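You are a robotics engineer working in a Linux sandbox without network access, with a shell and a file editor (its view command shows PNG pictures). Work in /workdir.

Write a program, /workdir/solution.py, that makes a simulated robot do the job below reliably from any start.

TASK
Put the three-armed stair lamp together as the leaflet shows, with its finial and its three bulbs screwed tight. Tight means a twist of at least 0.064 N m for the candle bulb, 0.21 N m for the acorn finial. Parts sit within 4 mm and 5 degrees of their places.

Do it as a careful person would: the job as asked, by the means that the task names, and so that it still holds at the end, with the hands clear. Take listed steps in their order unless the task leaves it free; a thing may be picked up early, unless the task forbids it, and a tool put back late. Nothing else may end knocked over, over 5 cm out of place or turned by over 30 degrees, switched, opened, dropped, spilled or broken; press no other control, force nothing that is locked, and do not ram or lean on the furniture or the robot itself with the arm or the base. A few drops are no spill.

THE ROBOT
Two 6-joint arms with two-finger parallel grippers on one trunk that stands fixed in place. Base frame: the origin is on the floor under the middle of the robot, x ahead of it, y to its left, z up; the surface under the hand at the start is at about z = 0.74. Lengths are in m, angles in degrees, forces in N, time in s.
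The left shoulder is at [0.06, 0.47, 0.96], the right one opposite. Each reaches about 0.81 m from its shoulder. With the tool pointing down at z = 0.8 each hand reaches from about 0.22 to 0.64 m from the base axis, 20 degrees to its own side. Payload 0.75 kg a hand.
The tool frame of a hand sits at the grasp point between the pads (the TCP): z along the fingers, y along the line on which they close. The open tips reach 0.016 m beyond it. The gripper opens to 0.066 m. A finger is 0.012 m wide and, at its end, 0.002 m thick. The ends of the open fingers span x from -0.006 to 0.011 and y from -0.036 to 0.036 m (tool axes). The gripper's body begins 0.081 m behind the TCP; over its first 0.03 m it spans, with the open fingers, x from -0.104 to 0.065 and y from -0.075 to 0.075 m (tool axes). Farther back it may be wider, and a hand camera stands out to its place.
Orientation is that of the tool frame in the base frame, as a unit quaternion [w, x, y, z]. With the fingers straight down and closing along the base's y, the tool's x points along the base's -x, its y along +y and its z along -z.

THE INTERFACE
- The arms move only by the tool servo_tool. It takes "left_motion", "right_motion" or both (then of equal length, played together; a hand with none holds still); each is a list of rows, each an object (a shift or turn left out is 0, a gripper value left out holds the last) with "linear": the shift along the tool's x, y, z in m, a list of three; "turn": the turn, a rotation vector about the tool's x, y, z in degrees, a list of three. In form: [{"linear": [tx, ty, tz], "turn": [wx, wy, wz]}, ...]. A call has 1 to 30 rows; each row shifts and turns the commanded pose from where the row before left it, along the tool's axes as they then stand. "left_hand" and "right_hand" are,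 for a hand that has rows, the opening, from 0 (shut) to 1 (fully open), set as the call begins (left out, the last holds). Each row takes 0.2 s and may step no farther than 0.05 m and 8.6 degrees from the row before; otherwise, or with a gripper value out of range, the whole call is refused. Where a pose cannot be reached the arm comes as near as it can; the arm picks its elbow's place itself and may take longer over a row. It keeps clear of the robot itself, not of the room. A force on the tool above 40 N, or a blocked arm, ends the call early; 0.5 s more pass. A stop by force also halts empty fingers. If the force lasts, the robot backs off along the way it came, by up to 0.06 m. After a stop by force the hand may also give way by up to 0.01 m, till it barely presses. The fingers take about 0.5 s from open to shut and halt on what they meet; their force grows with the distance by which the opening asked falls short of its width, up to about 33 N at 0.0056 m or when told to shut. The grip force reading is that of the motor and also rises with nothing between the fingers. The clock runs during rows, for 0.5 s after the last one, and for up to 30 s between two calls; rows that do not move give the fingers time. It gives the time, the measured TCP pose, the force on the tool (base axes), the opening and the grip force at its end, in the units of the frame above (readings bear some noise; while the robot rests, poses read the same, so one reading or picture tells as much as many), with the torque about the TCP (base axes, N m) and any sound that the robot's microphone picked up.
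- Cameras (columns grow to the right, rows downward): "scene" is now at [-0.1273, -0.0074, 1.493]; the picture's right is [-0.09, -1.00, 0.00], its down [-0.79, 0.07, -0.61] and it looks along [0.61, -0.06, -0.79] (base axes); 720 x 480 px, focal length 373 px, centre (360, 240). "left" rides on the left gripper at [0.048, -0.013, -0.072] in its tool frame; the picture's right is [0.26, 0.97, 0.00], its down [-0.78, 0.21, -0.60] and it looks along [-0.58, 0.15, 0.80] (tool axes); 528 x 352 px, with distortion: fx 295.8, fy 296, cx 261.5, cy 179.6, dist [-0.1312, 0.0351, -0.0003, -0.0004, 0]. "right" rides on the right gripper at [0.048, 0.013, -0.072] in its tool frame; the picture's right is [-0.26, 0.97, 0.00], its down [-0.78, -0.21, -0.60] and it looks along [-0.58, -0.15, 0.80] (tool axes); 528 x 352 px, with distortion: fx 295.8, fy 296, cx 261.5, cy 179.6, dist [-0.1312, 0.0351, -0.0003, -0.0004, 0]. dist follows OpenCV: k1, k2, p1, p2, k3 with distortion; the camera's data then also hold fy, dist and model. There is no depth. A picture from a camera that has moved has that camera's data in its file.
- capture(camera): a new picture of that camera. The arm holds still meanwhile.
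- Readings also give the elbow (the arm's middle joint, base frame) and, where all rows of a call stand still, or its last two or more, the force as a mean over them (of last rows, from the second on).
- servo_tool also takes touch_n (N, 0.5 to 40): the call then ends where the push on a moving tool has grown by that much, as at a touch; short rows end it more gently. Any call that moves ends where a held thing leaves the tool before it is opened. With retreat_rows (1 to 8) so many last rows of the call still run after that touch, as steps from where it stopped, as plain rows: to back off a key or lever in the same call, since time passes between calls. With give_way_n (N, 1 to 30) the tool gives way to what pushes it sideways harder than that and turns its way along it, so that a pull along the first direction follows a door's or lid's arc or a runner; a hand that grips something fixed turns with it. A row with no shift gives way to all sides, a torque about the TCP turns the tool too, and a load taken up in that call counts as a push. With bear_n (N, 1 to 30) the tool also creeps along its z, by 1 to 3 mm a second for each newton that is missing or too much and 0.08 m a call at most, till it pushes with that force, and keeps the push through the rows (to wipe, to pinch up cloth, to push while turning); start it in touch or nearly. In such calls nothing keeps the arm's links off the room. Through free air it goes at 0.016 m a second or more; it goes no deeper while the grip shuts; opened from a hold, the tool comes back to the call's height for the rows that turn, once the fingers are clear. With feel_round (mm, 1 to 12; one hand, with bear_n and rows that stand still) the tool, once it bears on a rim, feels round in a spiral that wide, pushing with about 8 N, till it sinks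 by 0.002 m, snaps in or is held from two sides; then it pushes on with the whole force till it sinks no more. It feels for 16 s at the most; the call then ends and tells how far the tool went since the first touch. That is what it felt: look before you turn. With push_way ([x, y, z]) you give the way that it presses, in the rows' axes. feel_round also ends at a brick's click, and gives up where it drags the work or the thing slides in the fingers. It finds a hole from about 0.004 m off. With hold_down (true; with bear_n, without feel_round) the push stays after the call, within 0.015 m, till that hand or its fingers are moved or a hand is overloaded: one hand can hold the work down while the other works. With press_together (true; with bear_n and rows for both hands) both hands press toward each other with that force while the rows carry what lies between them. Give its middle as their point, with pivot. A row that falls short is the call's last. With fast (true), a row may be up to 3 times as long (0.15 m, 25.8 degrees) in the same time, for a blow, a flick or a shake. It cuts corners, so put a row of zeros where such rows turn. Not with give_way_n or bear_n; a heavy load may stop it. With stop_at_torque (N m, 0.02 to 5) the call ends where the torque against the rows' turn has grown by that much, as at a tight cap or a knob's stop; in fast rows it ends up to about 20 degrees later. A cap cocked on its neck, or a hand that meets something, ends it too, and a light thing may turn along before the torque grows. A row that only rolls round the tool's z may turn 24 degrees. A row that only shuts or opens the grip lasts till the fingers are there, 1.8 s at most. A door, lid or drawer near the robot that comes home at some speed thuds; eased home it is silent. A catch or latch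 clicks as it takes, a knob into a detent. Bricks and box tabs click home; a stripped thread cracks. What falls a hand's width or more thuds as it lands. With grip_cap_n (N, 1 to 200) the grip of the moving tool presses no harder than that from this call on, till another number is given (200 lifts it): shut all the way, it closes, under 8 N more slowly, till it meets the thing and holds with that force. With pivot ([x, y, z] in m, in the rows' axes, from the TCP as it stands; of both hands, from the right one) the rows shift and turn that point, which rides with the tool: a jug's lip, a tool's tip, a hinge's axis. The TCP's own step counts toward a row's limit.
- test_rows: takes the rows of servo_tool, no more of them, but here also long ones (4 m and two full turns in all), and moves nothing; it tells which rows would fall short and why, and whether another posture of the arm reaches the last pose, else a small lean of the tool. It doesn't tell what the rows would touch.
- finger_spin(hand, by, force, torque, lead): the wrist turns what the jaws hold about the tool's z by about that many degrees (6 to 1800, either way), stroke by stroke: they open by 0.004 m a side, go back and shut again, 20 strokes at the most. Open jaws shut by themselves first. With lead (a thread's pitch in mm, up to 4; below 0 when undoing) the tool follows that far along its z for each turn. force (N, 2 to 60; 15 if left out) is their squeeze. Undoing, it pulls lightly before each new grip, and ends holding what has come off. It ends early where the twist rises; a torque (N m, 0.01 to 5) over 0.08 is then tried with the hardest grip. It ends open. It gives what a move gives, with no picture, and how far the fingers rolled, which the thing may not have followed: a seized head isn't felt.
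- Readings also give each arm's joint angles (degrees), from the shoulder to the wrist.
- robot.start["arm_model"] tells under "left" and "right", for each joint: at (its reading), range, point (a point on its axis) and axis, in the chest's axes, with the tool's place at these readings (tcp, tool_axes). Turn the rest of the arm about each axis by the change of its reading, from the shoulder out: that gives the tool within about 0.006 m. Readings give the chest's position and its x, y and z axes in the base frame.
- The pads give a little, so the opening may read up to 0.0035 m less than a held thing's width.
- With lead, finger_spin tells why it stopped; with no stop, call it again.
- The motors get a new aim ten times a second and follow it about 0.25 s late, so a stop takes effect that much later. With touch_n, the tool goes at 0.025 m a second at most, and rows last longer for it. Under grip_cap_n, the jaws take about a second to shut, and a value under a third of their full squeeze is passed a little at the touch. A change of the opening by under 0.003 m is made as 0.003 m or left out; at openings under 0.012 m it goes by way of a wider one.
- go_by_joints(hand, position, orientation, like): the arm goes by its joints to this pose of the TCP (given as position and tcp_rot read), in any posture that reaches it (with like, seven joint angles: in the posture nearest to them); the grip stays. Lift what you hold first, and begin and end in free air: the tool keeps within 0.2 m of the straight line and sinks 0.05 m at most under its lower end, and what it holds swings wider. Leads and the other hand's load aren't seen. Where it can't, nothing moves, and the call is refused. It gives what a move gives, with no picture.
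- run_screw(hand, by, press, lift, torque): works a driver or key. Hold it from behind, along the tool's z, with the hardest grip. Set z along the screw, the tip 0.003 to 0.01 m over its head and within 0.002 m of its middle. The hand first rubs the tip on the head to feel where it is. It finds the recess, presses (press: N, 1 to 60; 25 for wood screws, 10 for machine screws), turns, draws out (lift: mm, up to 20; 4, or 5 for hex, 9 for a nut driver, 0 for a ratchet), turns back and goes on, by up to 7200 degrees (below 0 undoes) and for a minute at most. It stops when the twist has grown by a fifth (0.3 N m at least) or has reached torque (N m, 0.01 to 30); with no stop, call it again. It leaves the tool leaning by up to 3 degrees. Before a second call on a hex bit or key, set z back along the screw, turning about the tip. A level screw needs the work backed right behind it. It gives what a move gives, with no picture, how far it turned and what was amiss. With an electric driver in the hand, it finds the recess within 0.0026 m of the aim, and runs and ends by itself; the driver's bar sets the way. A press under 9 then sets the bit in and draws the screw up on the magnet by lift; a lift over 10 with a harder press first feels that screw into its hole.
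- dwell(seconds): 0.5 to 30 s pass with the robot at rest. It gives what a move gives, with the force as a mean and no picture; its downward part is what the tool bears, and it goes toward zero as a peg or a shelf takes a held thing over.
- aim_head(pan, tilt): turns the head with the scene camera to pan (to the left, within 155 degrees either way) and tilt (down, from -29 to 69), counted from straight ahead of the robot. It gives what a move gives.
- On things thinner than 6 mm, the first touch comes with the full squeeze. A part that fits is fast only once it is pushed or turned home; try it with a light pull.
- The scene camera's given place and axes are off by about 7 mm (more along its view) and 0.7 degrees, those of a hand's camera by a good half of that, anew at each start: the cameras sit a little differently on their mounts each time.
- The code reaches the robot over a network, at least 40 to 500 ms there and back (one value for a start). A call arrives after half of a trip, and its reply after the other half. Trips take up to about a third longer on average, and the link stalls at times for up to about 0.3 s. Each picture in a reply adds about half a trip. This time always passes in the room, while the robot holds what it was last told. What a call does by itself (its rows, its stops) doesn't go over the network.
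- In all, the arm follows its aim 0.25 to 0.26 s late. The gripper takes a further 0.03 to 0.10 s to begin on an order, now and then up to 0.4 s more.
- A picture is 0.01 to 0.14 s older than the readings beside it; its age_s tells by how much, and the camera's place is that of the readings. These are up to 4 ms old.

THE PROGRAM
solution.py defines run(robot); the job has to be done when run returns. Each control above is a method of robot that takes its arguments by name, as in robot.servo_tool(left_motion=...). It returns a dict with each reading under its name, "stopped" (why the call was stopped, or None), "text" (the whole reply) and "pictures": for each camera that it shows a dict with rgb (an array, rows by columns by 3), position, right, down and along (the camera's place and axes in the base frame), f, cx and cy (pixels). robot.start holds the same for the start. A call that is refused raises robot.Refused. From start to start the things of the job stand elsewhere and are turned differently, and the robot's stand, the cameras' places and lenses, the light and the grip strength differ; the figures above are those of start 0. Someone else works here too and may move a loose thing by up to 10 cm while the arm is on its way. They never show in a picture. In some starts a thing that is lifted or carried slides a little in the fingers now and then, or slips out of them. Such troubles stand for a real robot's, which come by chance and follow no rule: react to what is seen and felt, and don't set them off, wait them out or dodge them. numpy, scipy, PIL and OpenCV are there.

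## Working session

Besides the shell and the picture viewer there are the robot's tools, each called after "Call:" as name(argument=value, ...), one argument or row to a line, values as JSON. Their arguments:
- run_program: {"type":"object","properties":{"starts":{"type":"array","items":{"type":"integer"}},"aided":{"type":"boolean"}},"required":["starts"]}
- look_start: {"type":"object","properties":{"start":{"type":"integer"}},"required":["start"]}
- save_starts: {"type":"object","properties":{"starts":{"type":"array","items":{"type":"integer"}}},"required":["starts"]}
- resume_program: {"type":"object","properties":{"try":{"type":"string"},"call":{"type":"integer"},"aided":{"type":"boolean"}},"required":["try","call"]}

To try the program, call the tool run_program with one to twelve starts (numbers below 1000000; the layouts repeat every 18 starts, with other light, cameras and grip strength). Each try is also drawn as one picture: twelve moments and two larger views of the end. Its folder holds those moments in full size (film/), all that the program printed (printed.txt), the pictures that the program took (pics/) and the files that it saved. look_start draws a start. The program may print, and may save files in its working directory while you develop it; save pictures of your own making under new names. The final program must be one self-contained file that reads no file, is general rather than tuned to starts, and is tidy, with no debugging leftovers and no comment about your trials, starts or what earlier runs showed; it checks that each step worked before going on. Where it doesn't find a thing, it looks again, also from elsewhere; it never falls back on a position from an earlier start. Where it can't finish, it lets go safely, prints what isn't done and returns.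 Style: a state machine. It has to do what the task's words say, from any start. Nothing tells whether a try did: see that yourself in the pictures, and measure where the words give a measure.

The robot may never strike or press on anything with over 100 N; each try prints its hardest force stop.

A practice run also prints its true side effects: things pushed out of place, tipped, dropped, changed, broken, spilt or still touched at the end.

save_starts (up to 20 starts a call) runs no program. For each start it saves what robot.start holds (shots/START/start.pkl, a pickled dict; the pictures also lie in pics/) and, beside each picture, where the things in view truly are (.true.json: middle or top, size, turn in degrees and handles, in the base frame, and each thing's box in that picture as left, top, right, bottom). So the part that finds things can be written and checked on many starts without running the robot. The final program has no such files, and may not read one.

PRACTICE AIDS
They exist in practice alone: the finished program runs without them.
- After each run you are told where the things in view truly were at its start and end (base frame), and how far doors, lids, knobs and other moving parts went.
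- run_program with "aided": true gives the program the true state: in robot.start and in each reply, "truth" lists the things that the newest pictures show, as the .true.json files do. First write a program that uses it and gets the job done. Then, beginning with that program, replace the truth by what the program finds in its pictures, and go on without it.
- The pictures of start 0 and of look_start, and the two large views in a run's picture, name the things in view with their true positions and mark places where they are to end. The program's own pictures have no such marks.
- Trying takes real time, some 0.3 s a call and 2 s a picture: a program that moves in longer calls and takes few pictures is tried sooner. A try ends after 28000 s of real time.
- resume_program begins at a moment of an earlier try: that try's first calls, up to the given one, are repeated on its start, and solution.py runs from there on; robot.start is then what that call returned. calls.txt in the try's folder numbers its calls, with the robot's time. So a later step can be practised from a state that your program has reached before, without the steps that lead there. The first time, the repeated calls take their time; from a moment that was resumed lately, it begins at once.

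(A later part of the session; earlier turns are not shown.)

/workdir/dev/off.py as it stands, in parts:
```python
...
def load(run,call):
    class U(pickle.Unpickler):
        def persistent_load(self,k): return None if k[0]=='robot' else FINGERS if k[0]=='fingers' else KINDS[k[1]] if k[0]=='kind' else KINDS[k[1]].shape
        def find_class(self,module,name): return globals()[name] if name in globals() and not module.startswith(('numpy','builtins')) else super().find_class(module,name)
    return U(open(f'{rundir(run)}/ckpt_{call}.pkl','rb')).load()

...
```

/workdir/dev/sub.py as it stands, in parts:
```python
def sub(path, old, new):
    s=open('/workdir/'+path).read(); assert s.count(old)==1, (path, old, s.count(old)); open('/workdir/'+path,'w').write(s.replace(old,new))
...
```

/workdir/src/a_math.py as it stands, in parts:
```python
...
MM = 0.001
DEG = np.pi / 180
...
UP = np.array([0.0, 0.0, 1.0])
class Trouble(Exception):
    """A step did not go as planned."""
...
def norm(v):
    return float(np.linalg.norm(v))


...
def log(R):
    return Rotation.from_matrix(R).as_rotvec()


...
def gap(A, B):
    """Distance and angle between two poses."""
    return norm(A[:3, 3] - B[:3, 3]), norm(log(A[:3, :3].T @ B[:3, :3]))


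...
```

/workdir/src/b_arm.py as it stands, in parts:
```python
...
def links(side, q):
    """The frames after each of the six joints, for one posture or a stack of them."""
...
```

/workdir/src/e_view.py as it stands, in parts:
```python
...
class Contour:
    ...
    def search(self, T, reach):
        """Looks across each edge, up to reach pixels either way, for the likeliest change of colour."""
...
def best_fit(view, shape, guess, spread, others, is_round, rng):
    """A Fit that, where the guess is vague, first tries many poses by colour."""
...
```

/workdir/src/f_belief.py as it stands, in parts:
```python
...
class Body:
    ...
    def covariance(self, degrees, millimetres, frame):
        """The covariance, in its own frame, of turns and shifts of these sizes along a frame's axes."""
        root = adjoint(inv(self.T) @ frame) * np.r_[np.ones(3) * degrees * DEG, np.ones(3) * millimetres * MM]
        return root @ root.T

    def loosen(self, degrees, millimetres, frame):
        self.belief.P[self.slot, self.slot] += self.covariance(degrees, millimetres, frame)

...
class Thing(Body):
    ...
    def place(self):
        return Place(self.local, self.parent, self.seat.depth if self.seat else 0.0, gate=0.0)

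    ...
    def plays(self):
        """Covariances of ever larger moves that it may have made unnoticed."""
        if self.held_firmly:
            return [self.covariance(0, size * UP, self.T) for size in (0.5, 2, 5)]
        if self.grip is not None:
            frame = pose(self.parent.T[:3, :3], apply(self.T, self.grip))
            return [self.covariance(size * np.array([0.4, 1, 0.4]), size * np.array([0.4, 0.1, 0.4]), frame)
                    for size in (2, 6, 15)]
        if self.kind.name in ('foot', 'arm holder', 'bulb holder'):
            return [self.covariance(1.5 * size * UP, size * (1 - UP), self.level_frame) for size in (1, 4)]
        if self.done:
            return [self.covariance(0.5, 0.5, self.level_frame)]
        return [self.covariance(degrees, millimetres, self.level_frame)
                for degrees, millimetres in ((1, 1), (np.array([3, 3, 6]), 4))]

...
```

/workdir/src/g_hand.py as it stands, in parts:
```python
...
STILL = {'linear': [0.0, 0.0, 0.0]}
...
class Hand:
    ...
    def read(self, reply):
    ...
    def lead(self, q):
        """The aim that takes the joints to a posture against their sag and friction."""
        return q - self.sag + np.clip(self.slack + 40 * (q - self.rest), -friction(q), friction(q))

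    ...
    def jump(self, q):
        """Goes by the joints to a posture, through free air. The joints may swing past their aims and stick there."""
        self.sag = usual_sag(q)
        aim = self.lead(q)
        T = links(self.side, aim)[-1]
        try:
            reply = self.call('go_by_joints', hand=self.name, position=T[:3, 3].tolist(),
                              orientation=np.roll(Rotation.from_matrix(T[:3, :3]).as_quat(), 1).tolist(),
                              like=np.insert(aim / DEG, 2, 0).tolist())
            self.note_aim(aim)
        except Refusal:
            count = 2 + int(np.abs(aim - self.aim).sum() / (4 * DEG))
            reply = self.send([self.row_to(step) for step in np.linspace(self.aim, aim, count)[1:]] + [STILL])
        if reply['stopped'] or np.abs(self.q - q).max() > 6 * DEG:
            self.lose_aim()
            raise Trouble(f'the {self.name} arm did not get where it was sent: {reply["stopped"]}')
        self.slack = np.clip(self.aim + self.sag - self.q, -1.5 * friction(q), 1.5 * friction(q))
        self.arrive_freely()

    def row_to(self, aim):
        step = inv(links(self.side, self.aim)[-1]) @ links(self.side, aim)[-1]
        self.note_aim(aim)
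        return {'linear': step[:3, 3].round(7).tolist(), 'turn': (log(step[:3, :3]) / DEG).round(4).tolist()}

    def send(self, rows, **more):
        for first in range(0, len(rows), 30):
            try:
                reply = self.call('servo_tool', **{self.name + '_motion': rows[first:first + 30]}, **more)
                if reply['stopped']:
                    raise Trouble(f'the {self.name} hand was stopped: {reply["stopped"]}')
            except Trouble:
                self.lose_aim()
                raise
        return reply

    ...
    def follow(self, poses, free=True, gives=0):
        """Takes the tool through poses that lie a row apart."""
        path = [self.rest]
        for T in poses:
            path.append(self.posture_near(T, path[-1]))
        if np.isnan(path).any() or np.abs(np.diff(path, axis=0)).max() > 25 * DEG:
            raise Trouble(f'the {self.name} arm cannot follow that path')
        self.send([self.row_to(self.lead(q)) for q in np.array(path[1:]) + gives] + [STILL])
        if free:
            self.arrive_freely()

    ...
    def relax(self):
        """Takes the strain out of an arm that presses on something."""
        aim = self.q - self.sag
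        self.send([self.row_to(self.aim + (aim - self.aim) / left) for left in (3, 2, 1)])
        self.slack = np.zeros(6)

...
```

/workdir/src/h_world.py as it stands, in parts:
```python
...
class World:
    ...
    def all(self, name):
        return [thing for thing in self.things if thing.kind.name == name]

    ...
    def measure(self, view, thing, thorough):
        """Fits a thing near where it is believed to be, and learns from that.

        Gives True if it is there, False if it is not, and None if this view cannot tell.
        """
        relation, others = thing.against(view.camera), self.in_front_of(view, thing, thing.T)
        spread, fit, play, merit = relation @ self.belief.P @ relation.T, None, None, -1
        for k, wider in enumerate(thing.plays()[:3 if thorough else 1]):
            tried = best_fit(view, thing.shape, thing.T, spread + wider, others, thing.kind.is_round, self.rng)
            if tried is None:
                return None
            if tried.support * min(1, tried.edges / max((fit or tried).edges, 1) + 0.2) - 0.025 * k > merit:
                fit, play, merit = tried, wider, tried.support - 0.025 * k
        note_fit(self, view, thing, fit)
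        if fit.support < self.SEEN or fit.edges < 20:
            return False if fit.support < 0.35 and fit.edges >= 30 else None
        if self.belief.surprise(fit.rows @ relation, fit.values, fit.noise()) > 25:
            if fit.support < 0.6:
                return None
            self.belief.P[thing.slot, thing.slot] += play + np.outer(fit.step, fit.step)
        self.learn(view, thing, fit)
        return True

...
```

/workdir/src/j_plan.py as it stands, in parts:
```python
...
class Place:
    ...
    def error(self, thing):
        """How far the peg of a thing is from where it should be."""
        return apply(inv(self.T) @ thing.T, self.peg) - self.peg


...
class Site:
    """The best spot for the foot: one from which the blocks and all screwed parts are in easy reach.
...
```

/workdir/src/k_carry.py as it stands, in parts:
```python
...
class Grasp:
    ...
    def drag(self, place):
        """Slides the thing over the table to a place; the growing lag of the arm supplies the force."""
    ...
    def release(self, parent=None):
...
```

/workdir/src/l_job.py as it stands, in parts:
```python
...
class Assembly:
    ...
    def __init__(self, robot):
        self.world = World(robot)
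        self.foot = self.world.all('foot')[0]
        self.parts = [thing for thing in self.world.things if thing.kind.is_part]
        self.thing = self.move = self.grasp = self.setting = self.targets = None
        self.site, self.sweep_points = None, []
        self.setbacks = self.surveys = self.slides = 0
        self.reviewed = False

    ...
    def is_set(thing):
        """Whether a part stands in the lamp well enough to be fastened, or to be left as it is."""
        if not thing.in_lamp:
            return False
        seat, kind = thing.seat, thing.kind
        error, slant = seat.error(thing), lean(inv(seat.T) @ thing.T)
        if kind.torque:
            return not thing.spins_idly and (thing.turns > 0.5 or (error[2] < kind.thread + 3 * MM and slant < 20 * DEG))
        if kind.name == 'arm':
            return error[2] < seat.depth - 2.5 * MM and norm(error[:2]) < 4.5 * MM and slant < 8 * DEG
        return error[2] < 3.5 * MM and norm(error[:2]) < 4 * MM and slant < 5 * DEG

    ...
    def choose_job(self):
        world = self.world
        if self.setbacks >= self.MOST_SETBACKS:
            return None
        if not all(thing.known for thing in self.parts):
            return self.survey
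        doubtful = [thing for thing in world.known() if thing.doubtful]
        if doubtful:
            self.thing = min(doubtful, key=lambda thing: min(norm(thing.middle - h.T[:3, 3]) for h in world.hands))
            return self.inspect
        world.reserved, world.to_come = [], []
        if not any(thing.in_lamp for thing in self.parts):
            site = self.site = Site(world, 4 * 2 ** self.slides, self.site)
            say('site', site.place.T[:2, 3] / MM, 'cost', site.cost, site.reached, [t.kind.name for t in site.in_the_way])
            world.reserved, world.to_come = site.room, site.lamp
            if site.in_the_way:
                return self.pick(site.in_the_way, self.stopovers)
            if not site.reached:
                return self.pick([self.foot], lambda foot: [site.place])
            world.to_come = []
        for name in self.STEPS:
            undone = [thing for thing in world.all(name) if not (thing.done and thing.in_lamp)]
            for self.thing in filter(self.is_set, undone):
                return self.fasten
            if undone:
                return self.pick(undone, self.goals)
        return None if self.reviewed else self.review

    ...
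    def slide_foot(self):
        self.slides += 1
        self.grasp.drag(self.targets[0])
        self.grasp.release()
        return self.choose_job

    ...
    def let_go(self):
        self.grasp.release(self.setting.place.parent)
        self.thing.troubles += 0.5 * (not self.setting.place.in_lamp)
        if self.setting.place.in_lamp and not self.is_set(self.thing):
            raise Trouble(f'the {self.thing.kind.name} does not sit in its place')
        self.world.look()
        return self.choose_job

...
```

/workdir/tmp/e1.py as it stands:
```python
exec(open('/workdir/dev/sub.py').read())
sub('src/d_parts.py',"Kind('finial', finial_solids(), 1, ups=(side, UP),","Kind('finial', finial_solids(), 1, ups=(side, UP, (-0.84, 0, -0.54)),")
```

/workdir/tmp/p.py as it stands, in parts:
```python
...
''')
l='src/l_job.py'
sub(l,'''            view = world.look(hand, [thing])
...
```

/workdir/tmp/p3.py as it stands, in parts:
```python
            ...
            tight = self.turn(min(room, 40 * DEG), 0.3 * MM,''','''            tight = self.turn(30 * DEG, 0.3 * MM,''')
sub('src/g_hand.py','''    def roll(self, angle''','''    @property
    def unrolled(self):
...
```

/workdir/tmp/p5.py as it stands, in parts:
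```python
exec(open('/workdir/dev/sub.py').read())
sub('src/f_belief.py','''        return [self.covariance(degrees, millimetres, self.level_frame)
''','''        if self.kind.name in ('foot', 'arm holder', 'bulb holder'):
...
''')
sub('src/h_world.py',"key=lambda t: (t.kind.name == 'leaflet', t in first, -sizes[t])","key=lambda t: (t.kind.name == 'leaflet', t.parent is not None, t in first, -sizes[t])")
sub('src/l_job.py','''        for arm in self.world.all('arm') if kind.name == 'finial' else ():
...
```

```bash
cd /workdir && cp -r src src_bak_ctx13 && cat > tmp/p1.py <<'EOF'
exec(open('/workdir/dev/sub.py').read())
sub('src/l_job.py', "return error[2] < seat.depth - 2.5 * MM and norm(error[:2]) < 4.5 * MM and slant < 8 * DEG",
    "return error[2] < seat.depth - 2 * MM and norm(error[:2]) < 7 * MM and slant < 8 * DEG")
sub('src/l_job.py', """        self.grasp.release(self.setting.place.parent)
        self.thing.troubles += 0.5 * (not self.setting.place.in_lamp)
        if self.setting.place.in_lamp and not self.is_set(self.thing):
            raise Trouble(f'the {self.thing.kind.name} does not sit in its place')
""", """        thing, place = self.thing, self.setting.place
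        self.grasp.release(place.parent)
        thing.troubles += 0.5 * (not place.in_lamp)
        if place.in_lamp and not self.is_set(thing):
            thing.checked = False
            thing.loosen(2, 3, thing.level_frame)
            raise Trouble(f'the {thing.kind.name} does not seem to sit in its place')
""")
sub('src/l_job.py', """        self.slides += 1
        self.grasp.drag(self.targets[0])
""", """        self.reluctance *= 1.1
        self.grasp.drag(self.targets[0])
        self.reluctance *= 1.8
""")
sub('src/l_job.py', "self.setbacks = self.surveys = self.slides = 0", "self.setbacks = self.surveys = 0")
sub('src/l_job.py', "self.site, self.sweep_points = None, []", "self.site, self.reluctance, self.sweep_points = None, 4.0, []")
sub('src/l_job.py', "Site(world, 4 * 2 ** self.slides, self.site)", "Site(world, self.reluctance, self.site)")
sub('src/h_world.py', """        for k, wider in enumerate(thing.plays()[:3 if thorough else 1]):
            tried = best_fit(view, thing.shape, thing.T, spread + wider, others, thing.kind.is_round, self.rng)
""", """        pockets_filled = thing.kind.name == 'foot' and all(arm.in_lamp for arm in self.all('arm'))
        looks_round = thing.kind.is_round or pockets_filled
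        for k, wider in enumerate(thing.plays()[:3 if thorough else 1]):
            tried = best_fit(view, thing.shape, thing.T, spread + wider, others, looks_round, self.rng)
""")
sub('src/f_belief.py', """            return [self.covariance(0.5, 0.5, self.level_frame)]
""", """            swings = [self.covariance(size * UP, 0, self.parent.T) for size in (2, 5) if self.kind.name == 'arm']
            return [self.covariance(0.5, 0.5, self.level_frame) + swing for swing in [0] + swings]
""")
sub('src/g_hand.py', """            count = 2 + int(np.abs(aim - self.aim).sum() / (4 * DEG))
            reply = self.send([self.row_to(step) for step in np.linspace(self.aim, aim, count)[1:]] + [STILL])
""", """            reply = self.send(self.rows_to(aim, 1 + int(np.abs(aim - self.aim).sum() / (4 * DEG))) + [STILL])
""")
sub('src/g_hand.py', """    def send(self, rows, **more):
""", """    def rows_to(self, aim, least=1):
        \"\"\"Rows that take the aim there in even steps, each within the limits of a row.\"\"\"
        distance, angle = gap(links(self.side, self.aim)[-1], links(self.side, aim)[-1])
        count = max(least, 1 + int(max(distance / (45 * MM), angle / (8 * DEG))))
        return [self.row_to(step) for step in np.linspace(self.aim, aim, count + 1)[1:]]

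    def send(self, rows, **more):
""")
sub('src/g_hand.py', "self.send([self.row_to(self.lead(q)) for q in np.array(path[1:]) + gives] + [STILL])",
    "self.send([row for q in np.array(path[1:]) + gives for row in self.rows_to(self.lead(q))] + [STILL])")
sub('src/g_hand.py', """        aim = self.q - self.sag
        self.send([self.row_to(self.aim + (aim - self.aim) / left) for left in (3, 2, 1)])
""", """        self.send(self.rows_to(self.q - self.sag, 3))
""")
EOF
python3 tmp/p1.py; cat src/a_math.py src/b_arm.py src/i_find.py
```

```text
import cv2
import numpy as np
from scipy import ndimage
from scipy.spatial import ConvexHull
from scipy.spatial.transform import Rotation

cv2.setNumThreads(1)

MM = 0.001
DEG = np.pi / 180
TABLE_Z = 0.74
UP = np.array([0.0, 0.0, 1.0])


class Trouble(Exception):
    """A step did not go as planned."""


class Refusal(Trouble):
    """The robot would not do as asked; nothing has moved."""


# ---------------------------------------------------------------- poses

def unit(v):
    v = np.asarray(v, float)
    return v / np.maximum(np.linalg.norm(v, axis=-1, keepdims=True), 1e-12)


def norm(v):
    return float(np.linalg.norm(v))


def wrap(angle):
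    return (angle + np.pi) % (2 * np.pi) - np.pi


def exp(turn):
    return Rotation.from_rotvec(turn).as_matrix()


def log(R):
    return Rotation.from_matrix(R).as_rotvec()


def pose(R=None, p=(0, 0, 0)):
    T = np.eye(4)
    if R is not None:
        T[:3, :3] = R
    T[:3, 3] = p
    return T


def shift(x=0.0, y=0.0, z=0.0):
    return pose(None, (x, y, z))


def spin(axis, angle):
    """Pose (or stack of poses) turned about the axis 0, 1 or 2."""
    c, s = np.cos(angle), np.sin(angle)
    T = np.zeros(np.shape(angle) + (4, 4)) + np.eye(4)
    i, j = (axis + 1) % 3, (axis + 2) % 3
    T[..., i, i], T[..., i, j], T[..., j, i], T[..., j, j] = c, -s, s, c
    return T


def rx(angle):
    return spin(0, angle)


def ry(angle):
    return spin(1, angle)


def rz(angle):
    return spin(2, angle)


def inv(T):
    out = np.zeros_like(T)
    out[..., :3, :3] = np.swapaxes(T[..., :3, :3], -1, -2)
    out[..., :3, 3] = -np.einsum('...ij,...j->...i', out[..., :3, :3], T[..., :3, 3])
    out[..., 3, 3] = 1
    return out


def apply(T, points):
    points = np.asarray(points, float)
    if T.ndim == 2:
        return points @ T[:3, :3].T + T[:3, 3]
    return points @ np.swapaxes(T[..., :3, :3], -1, -2) + T[..., None, :3, 3]


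def moved(T, by):
    return pose(T[:3, :3], T[:3, 3] + by)


def turned(T, turn, about):
    """T turned by a rotation vector about a point, both in the outer frame."""
    R = exp(turn)
    return pose(R, about - R @ about) @ T


def swing(a, b):
    """The shortest rotation vector that takes direction a to direction b."""
    axis = np.cross(unit(a), unit(b))
    angle = np.arctan2(norm(axis), unit(a) @ unit(b))
    if norm(axis) < 1e-9:
        axis = np.cross(a, (0.6, 0.8, 0.1))
    return unit(axis) * angle


def along(direction, origin=(0, 0, 0)):
    """A pose whose z axis has this direction."""
    return pose(exp(swing(UP, direction)), origin)


def twist(x):
    """Pose of a small step: three turns, then three shifts."""
    return pose(exp(x[:3]), x[3:6])


def untwist(T):
    return np.r_[log(T[:3, :3]), T[:3, 3]]


def adjoint(T):
    """Takes a small step in the frame T to the same step in the outer frame."""
    A = np.zeros((6, 6))
    A[:3, :3] = A[3:, 3:] = T[:3, :3]
    A[3:, :3] = np.cross(T[:3, 3], T[:3, :3].T).T
    return A


def blend(A, B, part):
    turn = log(B[:3, :3] @ A[:3, :3].T)
    return pose(exp(turn * part) @ A[:3, :3], A[:3, 3] + part * (B[:3, 3] - A[:3, 3]))


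def gap(A, B):
    """Distance and angle between two poses."""
    return norm(A[:3, 3] - B[:3, 3]), norm(log(A[:3, :3].T @ B[:3, :3]))


def lean(T):
    return float(np.arccos(np.clip(T[2, 2], -1, 1)))


def heading(v):
    return float(np.arctan2(v[1], v[0]))


def nearest_rotation(M):
    u, _, vt = np.linalg.svd(M)
    return u @ vt


def from_reading(position, quaternion):
    return pose(Rotation.from_quat(np.roll(quaternion, -1)).as_matrix(), position)


def from_picture(picture):
    return pose(nearest_rotation(np.array([picture[k] for k in ('right', 'down', 'along')]).T), picture['position'])


# ---------------------------------------------------------------- the arms' kinematics

UPPER_ARM, ELBOW_OFFSET, FOREARM, WRIST_TO_TCP = 0.3, 0.05955, 0.3, 0.1998
JOINT_LOW = np.array([-168, -98, 22, -165, -99, -168]) * DEG
JOINT_HIGH = np.array([168, 69, 172, 165, 120, 168]) * DEG
JOINT_SPARE = np.array([4, 0, 3, 6, 3, 5]) * DEG
FULL_OPENING = 0.066
TOOL_DOWN = ry(np.pi)


def shoulder(side):
    return np.array([0.06, 0.47 * side, 0.96])


def links(side, q):
    """The frames after each of the six joints, for one posture or a stack of them."""
    frame, frames = shift(*shoulder(side)), []
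    for step in (rz(-side * q[..., 0]), ry(q[..., 1]), shift(ELBOW_OFFSET, 0, UPPER_ARM) @ ry(q[..., 2]),
                 shift(z=FOREARM) @ rz(-side * q[..., 3]), ry(q[..., 4]),
                 rz(-side * q[..., 5]) @ shift(z=WRIST_TO_TCP)):
        frame = frame @ step
        frames.append(frame)
    return frames


def joint_twists(side, q):
    """Columns: the tool's turn about the base's origin and its shift, per radian of each joint."""
    frames = links(side, q)
    axes = np.array([f[:3, 1] if j in (1, 2, 4) else -side * f[:3, 2] for j, f in enumerate(frames)])
    return np.hstack([axes, np.cross([f[:3, 3] for f in frames], axes)]).T


def postures(side, T):
    """Both wrist solutions for each tool pose, as (..., 2, 6); NaN where the wrist is out of reach."""
    d = T[..., :3, 3] - WRIST_TO_TCP * T[..., :3, 2] - shoulder(side)
    span, upper = np.linalg.norm(d, axis=-1), np.hypot(UPPER_ARM, ELBOW_OFFSET)
    azimuth, slope = np.arctan2(d[..., 1], d[..., 0]), np.arccos(d[..., 2] / span)
    with np.errstate(invalid='ignore'):
        above = np.arccos((upper ** 2 + span ** 2 - FOREARM ** 2) / (2 * upper * span))
        below = np.arccos((FOREARM ** 2 + span ** 2 - upper ** 2) / (2 * FOREARM * span))
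    lift = slope - above - np.arctan2(ELBOW_OFFSET, UPPER_ARM)
    M = inv(rz(azimuth) @ ry(slope + below)) @ T
    roll, twirl = np.arctan2(M[..., 1, 2], M[..., 0, 2]), np.arctan2(M[..., 2, 1], -M[..., 2, 0])
    bend = np.arccos(np.clip(M[..., 2, 2], -1, 1))
    return np.stack([np.stack([-side * azimuth, lift, slope + below - lift, wrap(flip - side * roll),
                               sign * bend, wrap(flip - side * twirl)], -1)
                     for flip, sign in ((0, 1), (np.pi, -1))], -2)


def nearest(options, q):
    """Of some postures, the one that is nearest to q."""
    found = q + wrap(options - q)
    return found[np.argmin(np.nan_to_num(np.abs(found - q).sum(1), nan=99))]


def within_limits(q, at_need=False):
    return np.all((q > JOINT_LOW - at_need * JOINT_SPARE) & (q < JOINT_HIGH + at_need * JOINT_SPARE), -1)


def tool_facing(yaw, pitch=0.0, roll=0.0):
    """Tool orientation with its camera looking toward yaw and its fingers swung up that way by pitch."""
    return rz(yaw) @ ry(-np.asarray(pitch)) @ TOOL_DOWN @ rz(roll)


# ---------------------------------------------------------------- finding things

class Search:
    """Finds things in one view by trying their rests all over the table."""

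    def __init__(self, world, view, but=()):
        self.world, self.view = world, view
        self.evidence = view.share - np.float32(0.45)
        self.evidence[..., WHITE] *= np.clip((view.signal[..., 0] - 0.45) / 0.3, 0.1, 1)  # a shade is dark inside
        self.evidence[(view.robot_depth < 9) | ~world.table_in(view)] = 0
        self.evidence[[0, -1]] = self.evidence[:, [0, -1]] = 0
        for thing in world.known(but):
            self.explain(thing)

    def explain(self, thing):
        """What a known thing covers speaks for no other; only holders and the leaflet leave room before them."""
        kind = thing.kind
        covered = np.any([self.view.covered_by(apply(thing.T, piece), 4 if kind.name == 'leaflet' else 1)[0]
                          for piece in kind.shape.pieces], 0)
        if kind.material == WOOD:
            self.evidence[covered, BRASS] -= 0.6 * np.maximum(self.evidence[covered, WOOD], 0)
        self.evidence[covered, slice(None) if kind.is_part else kind.material] = -0.05

    def colour_score(self, kind, poses, offsets=np.zeros((1, 3))):
        """For each pose and each shift of it, how well the colours under the shape suit it."""
        points = apply(poses, kind.probes)[:, None] + offsets[:, None]
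        return self.evidence[(*self.view.cells(self.view.pixels(points)), kind.probe_material)] @ kind.probe_weight

    def guesses(self, kind, centre, radius, count):
        """The poses, unlike each other, that suit the colours best."""
        step = np.clip(kind.shape.radius / 16, 2.5 * MM, 8 * MM)
        grid = np.mgrid[0.15:0.9:step, -0.8:0.8:step, 0:1].reshape(3, -1).T
        in_reach = np.hypot(grid[:, 0] - shoulder(1)[0], np.abs(grid[:, 1]) - shoulder(1)[1]) < 0.76
        grid = grid[(np.linalg.norm(grid[:, :2] - centre[:2], axis=1) < radius) & (in_reach | (not kind.is_part))]
        promising = cv2.dilate(np.ascontiguousarray(self.evidence[..., kind.material]), np.ones((3, 3))) > 0.05
        poses, scores = [], []
        for rest in kind.rests:
            mark = apply(rest, kind.mark)
            heights = (10 * MM, 40 * MM, 70 * MM) if kind.name == 'shade' else (mark[2],)
            spots = grid[np.any([promising[self.view.cells(self.view.pixels(grid + (TABLE_Z + z) * UP))]
                                 for z in heights], 0)]
            for yaw in kind.yaws(rest) if len(spots) else ():
                T = shift(z=TABLE_Z) @ rz(yaw) @ shift(*-mark[:2]) @ rest
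                score = self.colour_score(kind, T[None], spots)[0]
                for k in np.argsort(-score)[:200]:
                    poses.append(moved(T, spots[k]))
                    scores.append(score[k] + 0.1 * (len(kind.yaws(rest)) == 1))
        if not poses:
            return []
        poses, scores, chosen = np.array(poses), np.array(scores), []
        ends = kind.shape.radius * np.vstack([np.zeros(3), np.eye(3)[2 if kind.is_round else 0:]])
        ends = apply(poses, kind.shape.centre + ends)
        while len(chosen) < count and scores.max() > 0.03:
            best = np.argmax(scores)
            chosen.append(poses[best])
            scores[np.linalg.norm(ends - ends[best], axis=2).max(1) < min(0.6 * kind.shape.radius, 0.025)] = -1
        return chosen

    def quality(self, kind, fit):
        """How well a fit is borne out by edges, by the colours inside it and by those around it; at most about 1."""
        if fit is None or fit.edges < Fit.LEAST_EDGES:
            return 0.0
        inside = self.colour_score(kind, fit.T[None])[0, 0]
        contrast = fit.contour.outline_score(fit.T, np.zeros((1, 6)), 2)[0]
        return 0.5 * fit.support + min(0.6 * inside, 3 * inside - 0.2) + 0.3 * contrast - 0.003 * fit.surprise

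    def fit(self, thing, T):
        """The quality and the fit for a thing that rests near a pose."""
        kind, world, into, J = thing.kind, self.world, adjoint(inv(T)), self.view.camera.jacobian()
        root = into @ adjoint(shift(*apply(T, kind.shape.centre))) * kind.rest_error(kind.yaw_step / DEG / 2, 3)
        spread = root @ root.T + into @ J @ world.belief.P @ J.T @ into.T
        others = world.in_front_of(self.view, thing, T)
        fit = best_fit(self.view, kind.shape, T, spread, others, kind.is_round, world.rng)
        return self.quality(kind, fit), fit

    def best(self, thing, centre=np.zeros(2), radius=9.0, count=8):
        """The quality and the fit of the likeliest pose for a thing."""
        kind, world = thing.kind, self.world
        likely = [T for T in [thing.T] + [place.T for place in free_places(world, thing)]
                  if norm(T[:2, 3] - centre[:2]) < radius and T[2, 3] > TABLE_Z - 5 * MM]
        mirages = [spot for name, spot in world.mirages if name == kind.name and self.view.camera is world.eye]
        fits = [self.fit(thing, T) for T in self.guesses(kind, centre, radius, count) + likely
                if all(norm(apply(T, kind.shape.centre) - spot) > 0.025 for spot in mirages)]
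        return max(fits, key=lambda pair: pair[0], default=(0.0, None))

    def revise(self, thing):
        """Adopts another way of lying for a thing if this view clearly speaks for it; tells whether it did."""
        kept, (quality, fit) = self.fit(thing, thing.T)[0], self.best(thing, thing.middle, 0.04, 5)
        say('revise', thing.kind.name, kept, quality, fit and fit.T[:3, 2] @ thing.T[:3, 2])
        if quality < max(kept + 0.08, 0.55) or fit.T[:3, 2] @ thing.T[:3, 2] > 0.9:
            return False
        self.adopt(thing, fit)
        return True

    def has_sunk(self, thing):
        """Adopts the place in the lamp over which a part stood, if it is seen there; tells whether it did."""
        for place in free_places(self.world, thing):
            if place.in_lamp and norm(place.error(thing)[:2]) < 25 * MM and place.error(thing)[2] > -15 * MM:
                thing.seat = place
                thing.take_seat(shift(z=thing.kind.thread / 2))
                thing.loosen(0, thing.kind.thread / MM / 2 * UP, thing.T)
                return bool(self.world.measure(self.view, thing, True))
        return False

    def find(self, thing, least, centre=np.zeros(2), radius=9.0):
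        """Adopts the likeliest pose for a thing, if its quality is at least so high."""
        quality, fit = self.best(thing, centre, radius)
        say('find', thing.kind.name, self.world.things.index(thing), quality, fit and apply(fit.T, thing.shape.centre) / MM)
        if quality > least:
            self.adopt(thing, fit)
        return thing.known

    def adopt(self, thing, fit):
        """Takes it that a thing lies as fitted; a foot keeps its turn as far as the fit leaves that open."""
        before = thing.T
        thing.put(fit.guess)
        error = thing.kind.rest_error(20, 20)
        thing.loosen(error[:3] / DEG, error[3:] / MM, thing.level_frame)
        thing.known, thing.checked, thing.done, thing.misses, thing.seat = True, False, False, 0, None
        self.world.learn(self.view, thing, fit)
        if thing.kind.name == 'foot':
            thing.local = min((thing.local @ T for T in SLOTS), key=lambda T: gap(T, before)[1])
            if any(cover.in_lamp for cover in self.world.all('cover')):
                thing.put(pose(before[:3, :3], thing.T[:3, 3]))
                thing.loosen(4 * UP, 3 - 2 * UP, thing.T)
        self.explain(thing)
```

```bash
cd /workdir && cat src/c_solid.py; sed -n '1,20p;58,177p' src/d_parts.py
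```

```text
# ---------------------------------------------------------------- solids

GREEN, BRASS, WOOD, WHITE, BROWN, BLACK, STEEL = range(7)
EDGE_STEP = 1.2 * MM
CUBE = np.array([(x, y, z) for x in (-1, 1) for y in (-1, 1) for z in (-1, 1)])


def steps(length, spacing=EDGE_STEP, least=1):
    n = max(least, int(np.ceil(length / spacing - 0.01)))
    return (np.arange(n) + 0.5) / n


def edge_rows(point, tangent, face_a, face_b, convex, sharp):
    """Edge samples: point, tangent, the normals of the two faces, and two flags."""
    shape = np.broadcast_shapes(*(np.shape(v) for v in (point, tangent, face_a, face_b)))
    columns = [np.broadcast_to(v, shape).reshape(-1, 3) for v in (point, tangent, face_a, face_b)]
    return np.hstack(columns + [np.tile([convex, sharp], (len(columns[0]), 1))])


class Lathe:
    """A turned solid. The outline (radius, height in mm) runs out along the bottom and in along the top."""

    hollow = False

    def __init__(self, outline, material, T=np.eye(4), sides=48):
        self.outline = np.array(outline, float) * MM
        self.material, self.T, self.sides = material, T, sides

    def edges(self):
        def ring(r, z, angle):
            r, z, angle = np.broadcast_arrays(r, z, angle)
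            return np.stack([r * np.cos(angle), r * np.sin(angle), z], -1)

        corners = self.outline
        runs = np.roll(corners, -1, 0) - corners
        normals = unit(runs[:, ::-1] * [1, -1])
        seams = 2 * np.pi * np.arange(self.sides)[:, None] / self.sides
        half = np.pi / self.sides
        rows = []
        for (r, z), run, before, after in zip(corners, runs, np.roll(normals, 1, 0), normals):
            if r > 0:
                angle = 2 * np.pi * steps(2 * np.pi * r, least=16)
                rows.append(edge_rows(ring(r, z, angle), ring(1, 0, angle + np.pi / 2), ring(*before, angle),
                                      ring(*after, angle), before[0] * after[1] > before[1] * after[0],
                                      before @ after < 0.75))
            if after[0] > 0.05:
                t = steps(norm(run))
                rows.append(edge_rows(ring(r + t * run[0], z + t * run[1], seams), ring(*unit(run), seams),
                                      ring(*after, seams - half), ring(*after, seams + half), 1, 0))
        return np.vstack(rows)

    def pieces(self):
        out = rz(np.arange(12) * np.pi / 6)[:, :3, 0]
        return [np.vstack([r0 * out + z0 * UP, r1 * out + z1 * UP])
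                for (r0, z0), (r1, z1) in zip(self.outline, self.outline[1:]) if z1 > z0]

    def distance(self, points):
        points = apply(inv(self.T), points)
        r, z = np.hypot(points[:, 0], points[:, 1]), points[:, 2]
        best, inside = np.full(len(r), 1.0), np.zeros(len(r), bool)
        for (r0, z0), (r1, z1) in zip(self.outline, np.roll(self.outline, -1, 0)):
            if r0 == 0 and r1 == 0:
                continue
            dr, dz = r1 - r0, z1 - z0
            t = np.clip(((r - r0) * dr + (z - z0) * dz) / (dr * dr + dz * dz), 0, 1)
            best = np.minimum(best, (r - r0 - t * dr) ** 2 + (z - z0 - t * dz) ** 2)
            if dz:
                inside ^= ((z0 > z) != (z1 > z)) & (r < r0 + (z - z0) * dr / dz)
        return np.sqrt(best) * np.where(inside, -1, 1)


class Block:
    """A box between the given limits in mm; as a hollow, it is cut out of the other solids."""

    def __init__(self, x, y, z, material, T=np.eye(4), hollow=False):
        limits = np.array([x, y, z], float) * MM
        self.half = (limits[:, 1] - limits[:, 0]) / 2
        self.material, self.T, self.hollow = material, T @ shift(*limits.mean(1)), hollow

    def edges(self):
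        axes, rows = np.eye(3), []
        for k in range(3):
            run = (2 * steps(2 * self.half[k]) - 1)[:, None] * self.half[k] * axes[k]
            for a in (axes[k - 1], -axes[k - 1]):
                for b in (axes[k - 2], -axes[k - 2]):
                    points = run + (a + b) * self.half
                    if self.hollow:
                        rows.append(edge_rows(points, axes[k], a, -b, 1, 1))
                        rows.append(edge_rows(points, axes[k], b, -a, 1, 1))
                    else:
                        rows.append(edge_rows(points, axes[k], a, b, 1, 1))
        return np.vstack(rows)

    def pieces(self):
        return [CUBE * self.half]

    def distance(self, points):
        q = np.abs(apply(inv(self.T), points)) - self.half


class Wedge:
    """A solid between two level rectangles, each given as (x0, x1, y0, y1, z) in mm."""

    hollow = False

    def __init__(self, low, high, material, T=np.eye(4)):
        self.material, self.T = material, T
        self.corners = np.array([[(x0, y0, z), (x1, y0, z), (x1, y1, z), (x0, y1, z)]
                                 for x0, x1, y0, y1, z in (low, high)], float) * MM
        bottom, top = self.corners
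        self.sides = unit(np.cross(np.roll(bottom, -1, 0) - bottom, top - bottom))

    def edges(self):
        bottom, top = self.corners
        rows = []
        for k in range(4):
            for a, b, face in ((bottom[k], top[k], self.sides[k - 1]), (bottom[k], bottom[k - 3], -UP),
                               (top[k], top[k - 3], UP)):
                rows.append(edge_rows(a + steps(norm(b - a), 0.6 * MM)[:, None] * (b - a), unit(b - a),
                                      self.sides[k], face, 1, 1))
        return np.vstack(rows)

    def pieces(self):
        return [self.corners.reshape(8, 3)]

    def distance(self, points):
        points = apply(inv(self.T), points)
        bottom, top = self.corners
        planes = np.c_[points @ self.sides.T - np.sum(self.sides * bottom, 1),
                       bottom[0, 2] - points[:, 2], points[:, 2] - top[0, 2]]
        return planes.max(1)


class Bore:
    """A round blind hole, cut from above out of the other solids; sizes in mm."""

    hollow = True

    def __init__(self, radius, floor, mouth, material, T):
        self.radius, self.floor, self.mouth = radius * MM, floor * MM, mouth * MM
        self.material, self.T = material, T

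    def edges(self):
        out = rz(2 * np.pi * steps(2 * np.pi * self.radius))[:, :3, 0]
        return edge_rows(out * self.radius + self.mouth * UP, np.cross(UP, out), UP, -out, 1, 1)

    def distance(self, points):
        points = apply(inv(self.T), points)
        return np.maximum(np.hypot(points[:, 0], points[:, 1]) - self.radius, self.floor - points[:, 2])


def tube(path, radius, material):
    """Round-ended pieces along a path of (x, z) points in mm."""
    pieces = []
    for (x0, z0), (x1, z1) in zip(path, path[1:]):
        length = np.hypot(x1 - x0, z1 - z0)
        cap = [(radius * np.sin(a), radius * np.cos(a)) for a in np.arange(4) * np.pi / 6]
        outline = [(r, -h) for r, h in cap] + [(r, length + h) for r, h in cap[::-1]]
        pieces.append(Lathe(outline, material, along((x1 - x0, 0, z1 - z0), (x0 * MM, 0, z0 * MM)), 32))
    return pieces


class Shape:
    """A part made of solids, with its edges, a distance field and sample points on its skin."""

    def __init__(self, solids, grid=1.0 * MM, roughness=0.05 * MM):
        self.solids, self.roughness = solids, roughness
        rows = self.raw_edges()
        rows = rows[self.real_edges(rows)]
        self.point, self.tangent, self.face_a, self.face_b = (rows[:, i:i + 3] for i in (0, 3, 6, 9))
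        self.convex, self.sharp, self.material = rows[:, 12] > 0, rows[:, 13] > 0, rows[:, 14].astype(int)
        low, high = self.point.min(0), self.point.max(0)
        self.centre = (low + high) / 2
        self.radius = float(np.linalg.norm(self.point - self.centre, axis=1).max())
        spaced = np.unique(np.rint(self.point / (4 * grid)), axis=0, return_index=True)[1]
        spaced = np.random.default_rng(0).permutation(spaced)
        self.skin, self.skin_material = self.point[spaced], self.material[spaced]
        self.pieces = [apply(solid.T, piece) for solid in solids if not solid.hollow for piece in solid.pieces()]
        self.grid, self.origin = grid, low - 4 * MM
        size = np.ceil((high + 4 * MM - self.origin) / grid).astype(int) + 1
        layer = np.indices(size[1:]).reshape(2, -1).T
        self.field = np.array([self.exact_distance(self.origin + grid * np.c_[np.full(len(layer), i), layer])
                               for i in range(size[0])], np.float32).reshape(size)

    def raw_edges(self):
        rows = []
        for solid in self.solids:
            e = solid.edges()
            vectors = (e[:, 3:12].reshape(-1, 3) @ solid.T[:3, :3].T).reshape(-1, 9)
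            rows.append(np.c_[apply(solid.T, e[:, :3]), vectors, e[:, 12:], np.full(len(e), solid.material)])
        return np.vstack(rows)

    def real_edges(self, rows):
        """Those samples that lie on the skin, with air outside both their faces."""
        point, a, b = rows[:, :3], rows[:, 6:9], rows[:, 9:12]
        inward = np.where(rows[:, 12:13] > 0, -0.3 * MM, 0.3 * MM)
        keep = self.exact_distance(point - 0.3 * MM * unit(a + b)) < 0
        for first, second in ((a, b), (b, a)):
            beside = inward * unit(second - first * np.sum(first * second, 1, keepdims=True)) * rows[:, 13:14]
            keep &= self.exact_distance(point + 0.3 * MM * first + beside) > 0.1 * MM
        return keep

    def exact_distance(self, points):
        best = np.full(len(points), 1.0)
        for solid in self.solids:
            d = solid.distance(points)
            best = np.maximum(best, -d) if solid.hollow else np.minimum(best, d)
        return best

    def distance(self, points):
        """Distance from the skin (below 0 inside); outside the field it is estimated from its border."""
        cells = (points.reshape(-1, 3) - self.origin) / self.grid
        clipped = np.clip(cells, 0, np.array(self.field.shape) - 1)
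        inner = ndimage.map_coordinates(self.field, clipped.T, order=1, prefilter=False)
        outer = np.linalg.norm(cells - clipped, axis=1) * self.grid
        far = np.sqrt(np.maximum(inner - 4 * MM, 0) ** 2 + (outer + 4 * MM) ** 2)
        return np.where(outer > 0, np.maximum(far, inner), inner).reshape(points.shape[:-1])

    def blocks(self, points, eye, start=1.5 * MM):
        """Whether the part stands between each point and the eye (all in the part's frame)."""
        way = unit(eye - points)
        middle = np.sum((self.centre - points) * way, 1)
        chord = self.radius ** 2 - np.sum((self.centre - points) ** 2, 1) + middle ** 2
        chord = np.sqrt(np.maximum(chord, 0))
        t = np.maximum(middle - chord, start)
        end = np.minimum(middle + chord, np.linalg.norm(eye - points, axis=1))
        hit = np.zeros(len(points), bool)
        live = np.flatnonzero(t < end)
        while len(live):
            d = self.distance(points[live] + t[live, None] * way[live])
            hit[live[d < -0.15 * MM]] = True
            t[live] += np.maximum(d, 1.5 * MM)
            live = live[(t[live] < end[live]) & ~hit[live]]
        return hit


# ---------------------------------------------------------------- the parts (sizes in mm)

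HUB_TOP, ROD_TOP, ARM_SPAN, SOCKET_TOP = 87.3, 188.0, 108.85, 117.2
SLOTS = [rz(k * 2 * np.pi / 3) for k in range(3)]
BULB_HOLES = [shift(x * MM) for x in (-70, 0, 70)]
ARM_POCKETS = [shift(x * MM, -49.8 * MM) for x in (-80, 0, 80)]
YAWS = 24


def foot_solids():
    solids = [Lathe([(0, 0), (70, 0), (70, 7.1), (56, 15.4), (21.9, 25.6), (14.8, 38.4), (14.3, 47.8), (12.4, 54.2),
                     (29.1, 54.9), (37.9, 61.1), (37.9, HUB_TOP), (0, HUB_TOP)], BRASS, sides=64)]
    for T in SLOTS:
        for top, beyond in ((HUB_TOP, 37.9), (HUB_TOP + 30, 58)):
            solids += [Block((12.7, 28.7), (-8, 8), (64, top), BRASS, T, hollow=True),
                       Block((26.7, beyond), (-4.8, 4.8), (75.4, top), BRASS, T, hollow=True)]
    return solids + [Lathe([(0, 85), (3.8, 85), (3.8, 186.5), (2.8, ROD_TOP), (0, ROD_TOP)], STEEL)]

    return [Block((-100, 100), (-22, 22), (0, 20), WOOD)] + [Bore(6.5, 5, 20, WOOD, T) for T in BULB_HOLES]


def arm_holder_solids():
    solids = [Block((-118, 118), (-69, 69), (0, 6.7), WOOD)]
    for T in ARM_POCKETS:
        solids += [Block((-15.1, 15.1), (-15.1, 15.1), (5.7, 34.1), WOOD, T),
                   Block((-9, 9), (-9, 9), (12, 34.1), WOOD, T, hollow=True),
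                   Block((-9, 9), (-9, 9), (12, 43), WOOD, T, hollow=True),
                   Block((-6.1, 6.1), (52.9, 65.1), (5.7, 11.4), WOOD, T)]
    return solids


def leaflet_solids():
    """The origin is the middle of the lower front edge; the sheet leans toward +x."""
    return [Wedge((0, 193, -210, 210, 0), (149, 193, -210, 210, 262), WHITE)]


def finger_solids():
    half = FULL_OPENING / MM / 2
    return [Wedge((-21.1, 19.8, half + 4.9, half + 24.6, -40), (-1.7, 8.2, half - 0.26, half + 1.32, 16), BLACK),
            Wedge((-21.1, 19.8, -half - 24.6, -half - 4.9, -40), (-1.7, 8.2, -half - 1.32, -half + 0.26, 16), BLACK)]


def resting(shape, up):
    """The pose on the table in which this direction of the shape points up, its middle over the origin."""
    T = pose(exp(swing(up, UP))) @ shift(*-shape.centre)
    return shift(z=-apply(T, shape.point)[:, 2].min()) @ T


class Kind:
    """A sort of thing: its shape, the ways in which it rests, and the grasps that suit it.

    Each hold gives a height on the thing's axis, how far beyond the TCP that point lies, the width there (all mm),
    and the least and greatest tilt of the hand from the axis (degrees). An arm can also be held by its block,
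    even askew, for the pads then turn it square.
    A screwed part needs a torque, and sinks by its thread, a lead for each turn.
    """

    def __init__(self, name, solids, count, grid=1.0, ups=(UP,), holds=(), squeeze=200, is_round=True,
                 torque=0.0, lead=0.0, thread=0.0, roughness=0.15):
        self.name, self.count, self.is_round, self.squeeze = name, count, is_round, squeeze
        self.torque, self.lead, self.thread = torque, lead, thread * MM
        self.shape = Shape(solids, grid * MM, roughness * MM)
        self.material = np.bincount(self.shape.material).argmax()
        self.rests = [resting(self.shape, up) for up in ups]
        self.is_part = bool(holds)
        self.choose_probes()
        self.yaw_step = np.clip(10 * MM / self.shape.radius, 4 * DEG, 20 * DEG)
        rows = [(0, 0, height, 0, 0, depth, width, 11, pitch, yaw, 0) for height, depth, width, least, most in holds
                for pitch in np.arange(-135, 136, 7.5) if least <= abs(pitch) <= most
                for yaw in np.arange(YAWS) * 360 / YAWS]
        if name == 'arm':
            rows += [(-88.1, 0, -34.5, 3.2, 0, 14, 15.6, leeway, pitch, 180 * (pitch > 0), skew)
                     for leeway, skew in ((11, 0), (5, 0), (6, 6), (6, -6))
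                     for pitch in (5, 10, 15, 20, 25, -25, -30, -35)]
        rows = np.reshape(rows, (-1, 11)) * np.r_[[MM] * 8, [DEG] * 3]
        self.points, self.width, self.leeway, self.pitch, self.yaw, self.skew = rows[:, :3], *rows[:, 6:].T
        self.squared = np.arange(len(rows))
        for row in np.flatnonzero(self.skew):
            self.squared[row] = np.flatnonzero((self.pitch == self.pitch[row]) & (self.skew == 0))[-1]
        self.opening = np.minimum(self.width + 2 * self.leeway, FULL_OPENING)
        self.grasps = rx(self.skew) @ tool_facing(self.yaw, self.pitch)
        self.grasps[:, :3, 3] = self.points - np.einsum('nij,nj->ni', self.grasps[:, :3, :3], rows[:, 3:6])

    def choose_probes(self):
        """Points whose colours tell of the thing; one of them, the mark, is tried first."""
        coloured = np.flatnonzero(self.shape.skin_material != STEEL)[:120]
        around = self.shape.skin[coloured, None] + np.mgrid[-2:3, -2:3, -2:3].reshape(3, -1).T * MM
        self.probes = around[np.arange(len(around)), np.argmin(self.shape.distance(around), 1)]
        self.probe_material = self.shape.skin_material[coloured]
        self.probe_weight = np.full(len(coloured), 1 / len(coloured))
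        self.mark = self.probes[np.argmin(np.linalg.norm(self.probes - self.shape.centre, axis=1))]
        if self.name in ('arm', 'shade'):
            self.mark = np.array([-88, 0, -35] if self.name == 'arm' else [0, 0, 40]) * MM
        if self.name == 'leaflet':
            border = [(y, 0.0) for y in np.linspace(-0.2, 0.2, 14)]
            border += [(y, z) for y in (-0.21, 0.21) for z in np.linspace(0.02, 0.24, 8)]
            sheet = np.array([(0.568 * z, y, z) for y, z in border])
            inward = unit(np.array([(0.568 * (z == 0), -y * (z > 0), z == 0) for y, z in border]))
            self.probes = np.vstack([sheet + k * MM * inward for k in (6, 14, -6, -14)])
            self.probe_material, self.probe_weight = WHITE, np.repeat([1, 1, -1, -1], len(sheet)) / len(self.probes)
            self.mark = self.probes.mean(0)

    def yaws(self, rest):
        """The turns about the upright in which a rest looks different."""
        if self.is_round and lean(rest) < 1 * DEG:
            return [0.0]
        least, most = {'leaflet': (-32, 33), 'foot': (0, 120), 'bulb holder': (0, 180)}.get(self.name, (0, 360))
        return np.arange(least * DEG, most * DEG, self.yaw_step)

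    def rest_error(self, degrees, millimetres):
        """Turns and shifts by which a thing may differ from a rest, given those in the table's plane."""
        tilt, height = {'arm': (8, 6), 'bulb': (2, 1), 'finial': (8, 1), 'leaflet': (1, 1)}.get(self.name, (0.15, 0.2))
        return np.r_[np.array([tilt, tilt, degrees]) * DEG, np.array([millimetres, millimetres, height]) * MM]

    def stable_rests(self):
        """The rests in which a thing of this kind can be left on the table."""
        return self.rests[{'finial': slice(2), 'arm': slice(1, 3)}.get(self.name, slice(1))]


def catalogue():
    side, nearly_side = (-1, 0, 0), (-1, 0, 0.07)
    fallen = [(x, sign * y, z) for x, y, z in ((0.04, 0.82, 0.57), (0.2, 0.98, 0), (0.21, 0.77, -0.6))
              for sign in (1, -1)]
    kinds = [
        Kind('leaflet', leaflet_solids(), 1, grid=6, is_round=False, roughness=3),
        Kind('arm holder', arm_holder_solids(), 1, grid=2, is_round=False),
        Kind('bulb holder', bulb_holder_solids(), 1, grid=2, is_round=False),
        Kind('foot', foot_solids(), 1, grid=1.5, holds=[(104, 8, 7.6, 30, 60)], is_round=False),
        Kind('shade', shade_solids(), 3, ups=(UP, nearly_side), holds=[(66, 4, 58, 0, 45), (45, 4, 58, 30, 60)],
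             squeeze=16, roughness=0.8),
        Kind('arm', arm_solids(), 3, ups=(UP, *fallen), holds=[(-10, 7, 21.2, 0, 75)], is_round=False),
        Kind('cover', cover_solids(), 1, holds=[(23, 9.5, 25, 0, 45)]),
        Kind('bulb', bulb_solids(), 3, ups=(nearly_side,), holds=[(36, 9, 27, 0, 135)], squeeze=16,
             torque=0.064, lead=2.54, thread=7.6),
        Kind('column', column_solids(), 1, ups=(UP, side), holds=[(48, 2, 27, 0, 30), (34, 9, 25, 30, 135)]),
        Kind('finial', finial_solids(), 1, ups=(side, UP, (-0.84, 0, -0.54)), holds=[(18, 9, 28.6, 0, 135)],
             torque=0.21, lead=1.25, thread=8.0)]
    return {kind.name: kind for kind in kinds}
```

```bash
cd /workdir && cat > dev/tw.py <<'EOF'
# tw.py 'RUN*': last stroke of each screwed part, and sounds
import sys,pickle,glob,re
for d in sorted(glob.glob(f'/workdir/runs/{sys.argv[1]}')):
    L=pickle.load(open(d+'/log.pkl','rb')); out=[]; kind=None; last=None
    for n in L['notes']:
        if n[0]!='say': continue
        s=n[2].strip()
        if s.startswith('take '):
            if last: out.append(last); last=None
            kind=s.split()[1]
        if s.startswith('stroke'):
            w=s.split(); last=f'{kind[0]}:{w[1]}t {w[2][0]}{w[3][0]} {w[4]}'
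    if last: out.append(last)
    sounds=[(i+1,m[0]) for i,c in enumerate(L['calls']) if isinstance(c[2],dict) for m in [re.search(r'(?i)(sound|heard)[^\n]*',c[2].get('text',''))] if m]
    print(d[-8:],' | '.join(out),sounds[:6])
EOF
python3 dev/tw.py '027*' | cut -c1-330; ls runs/027_start90; cat runs/027_start90/printed.txt | tail -5
```

```text
start100 f:6.18t TT -0.1 | b:3.01t TT -0.16 | b:3.04t TT -0.13 | b:3.0t TT -0.18 []
start101 f:6.95t TT -0.21 | b:3.01t TT -0.13 | b:3.11t TT -0.07 | b:3.18t TT -0.16 []
start102 f:6.23t TT -0.23 | b:3.03t TT -0.16 | b:3.0t TT -0.18 | b:3.01t TT -0.15 []
_start90 f:6.49t TF 0.11 | b:3.07t TT -0.15 | b:3.04t TT -0.14 | b:3.07t TT -0.16 []
_start91 f:6.26t TT 0.0 | b:3.03t TT -0.2 | b:3.02t TT -0.13 | b:3.05t TT -0.16 []
_start92  []
_start93 f:6.18t TT -0.22 | b:3.03t TT -0.16 | b:3.0t TT -0.14 | b:3.05t TT -0.11 []
_start94 f:6.2t TT -0.06 | b:3.0t TT -0.15 | b:3.02t TT -0.13 | b:3.02t TT -0.17 []
_start95 f:6.21t TT -0.16 | b:3.03t TT -0.17 | b:3.06t TT -0.13 | b:3.05t TT -0.15 []
_start96 f:6.21t TT -0.18 | b:3.01t TT -0.16 | b:3.05t TT -0.15 | b:3.02t TT -0.18 []
_start97 f:6.22t TT -0.36 | b:3.0t TT -0.15 | b:3.01t TT -0.16 | b:3.02t TT -0.16 [(813, 'heard: thud')]
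_start98 f:6.45t TT -0.22 | b:3.01t TT -0.13 | b:3.0t TT -0.12 | b:3.02t TT -0.15 []
calls.txt
ckpt_1012.pkl
ckpt_1050.pkl
ckpt_1064.pkl
ckpt_113.pkl
ckpt_136.pkl
ckpt_157.pkl
ckpt_195.pkl
ckpt_210.pkl
ckpt_245.pkl
ckpt_260.pkl
ckpt_309.pkl
ckpt_329.pkl
ckpt_344.pkl
ckpt_388.pkl
ckpt_440.pkl
ckpt_473.pkl
ckpt_51.pkl
ckpt_578.pkl
ckpt_618.pkl
ckpt_664.pkl
ckpt_697.pkl
ckpt_740.pkl
ckpt_776.pkl
ckpt_81.pkl
ckpt_822.pkl
ckpt_937.pkl
ckpt_979.pkl
film
film.png
log.pkl
pics
printed.txt
solution.py
Setback: the cover is not where it was.
Setback: the shade does not find its way in.
Setback: no free way for the right hand.
Setback: no free way for the right hand.
The lamp is together.
```

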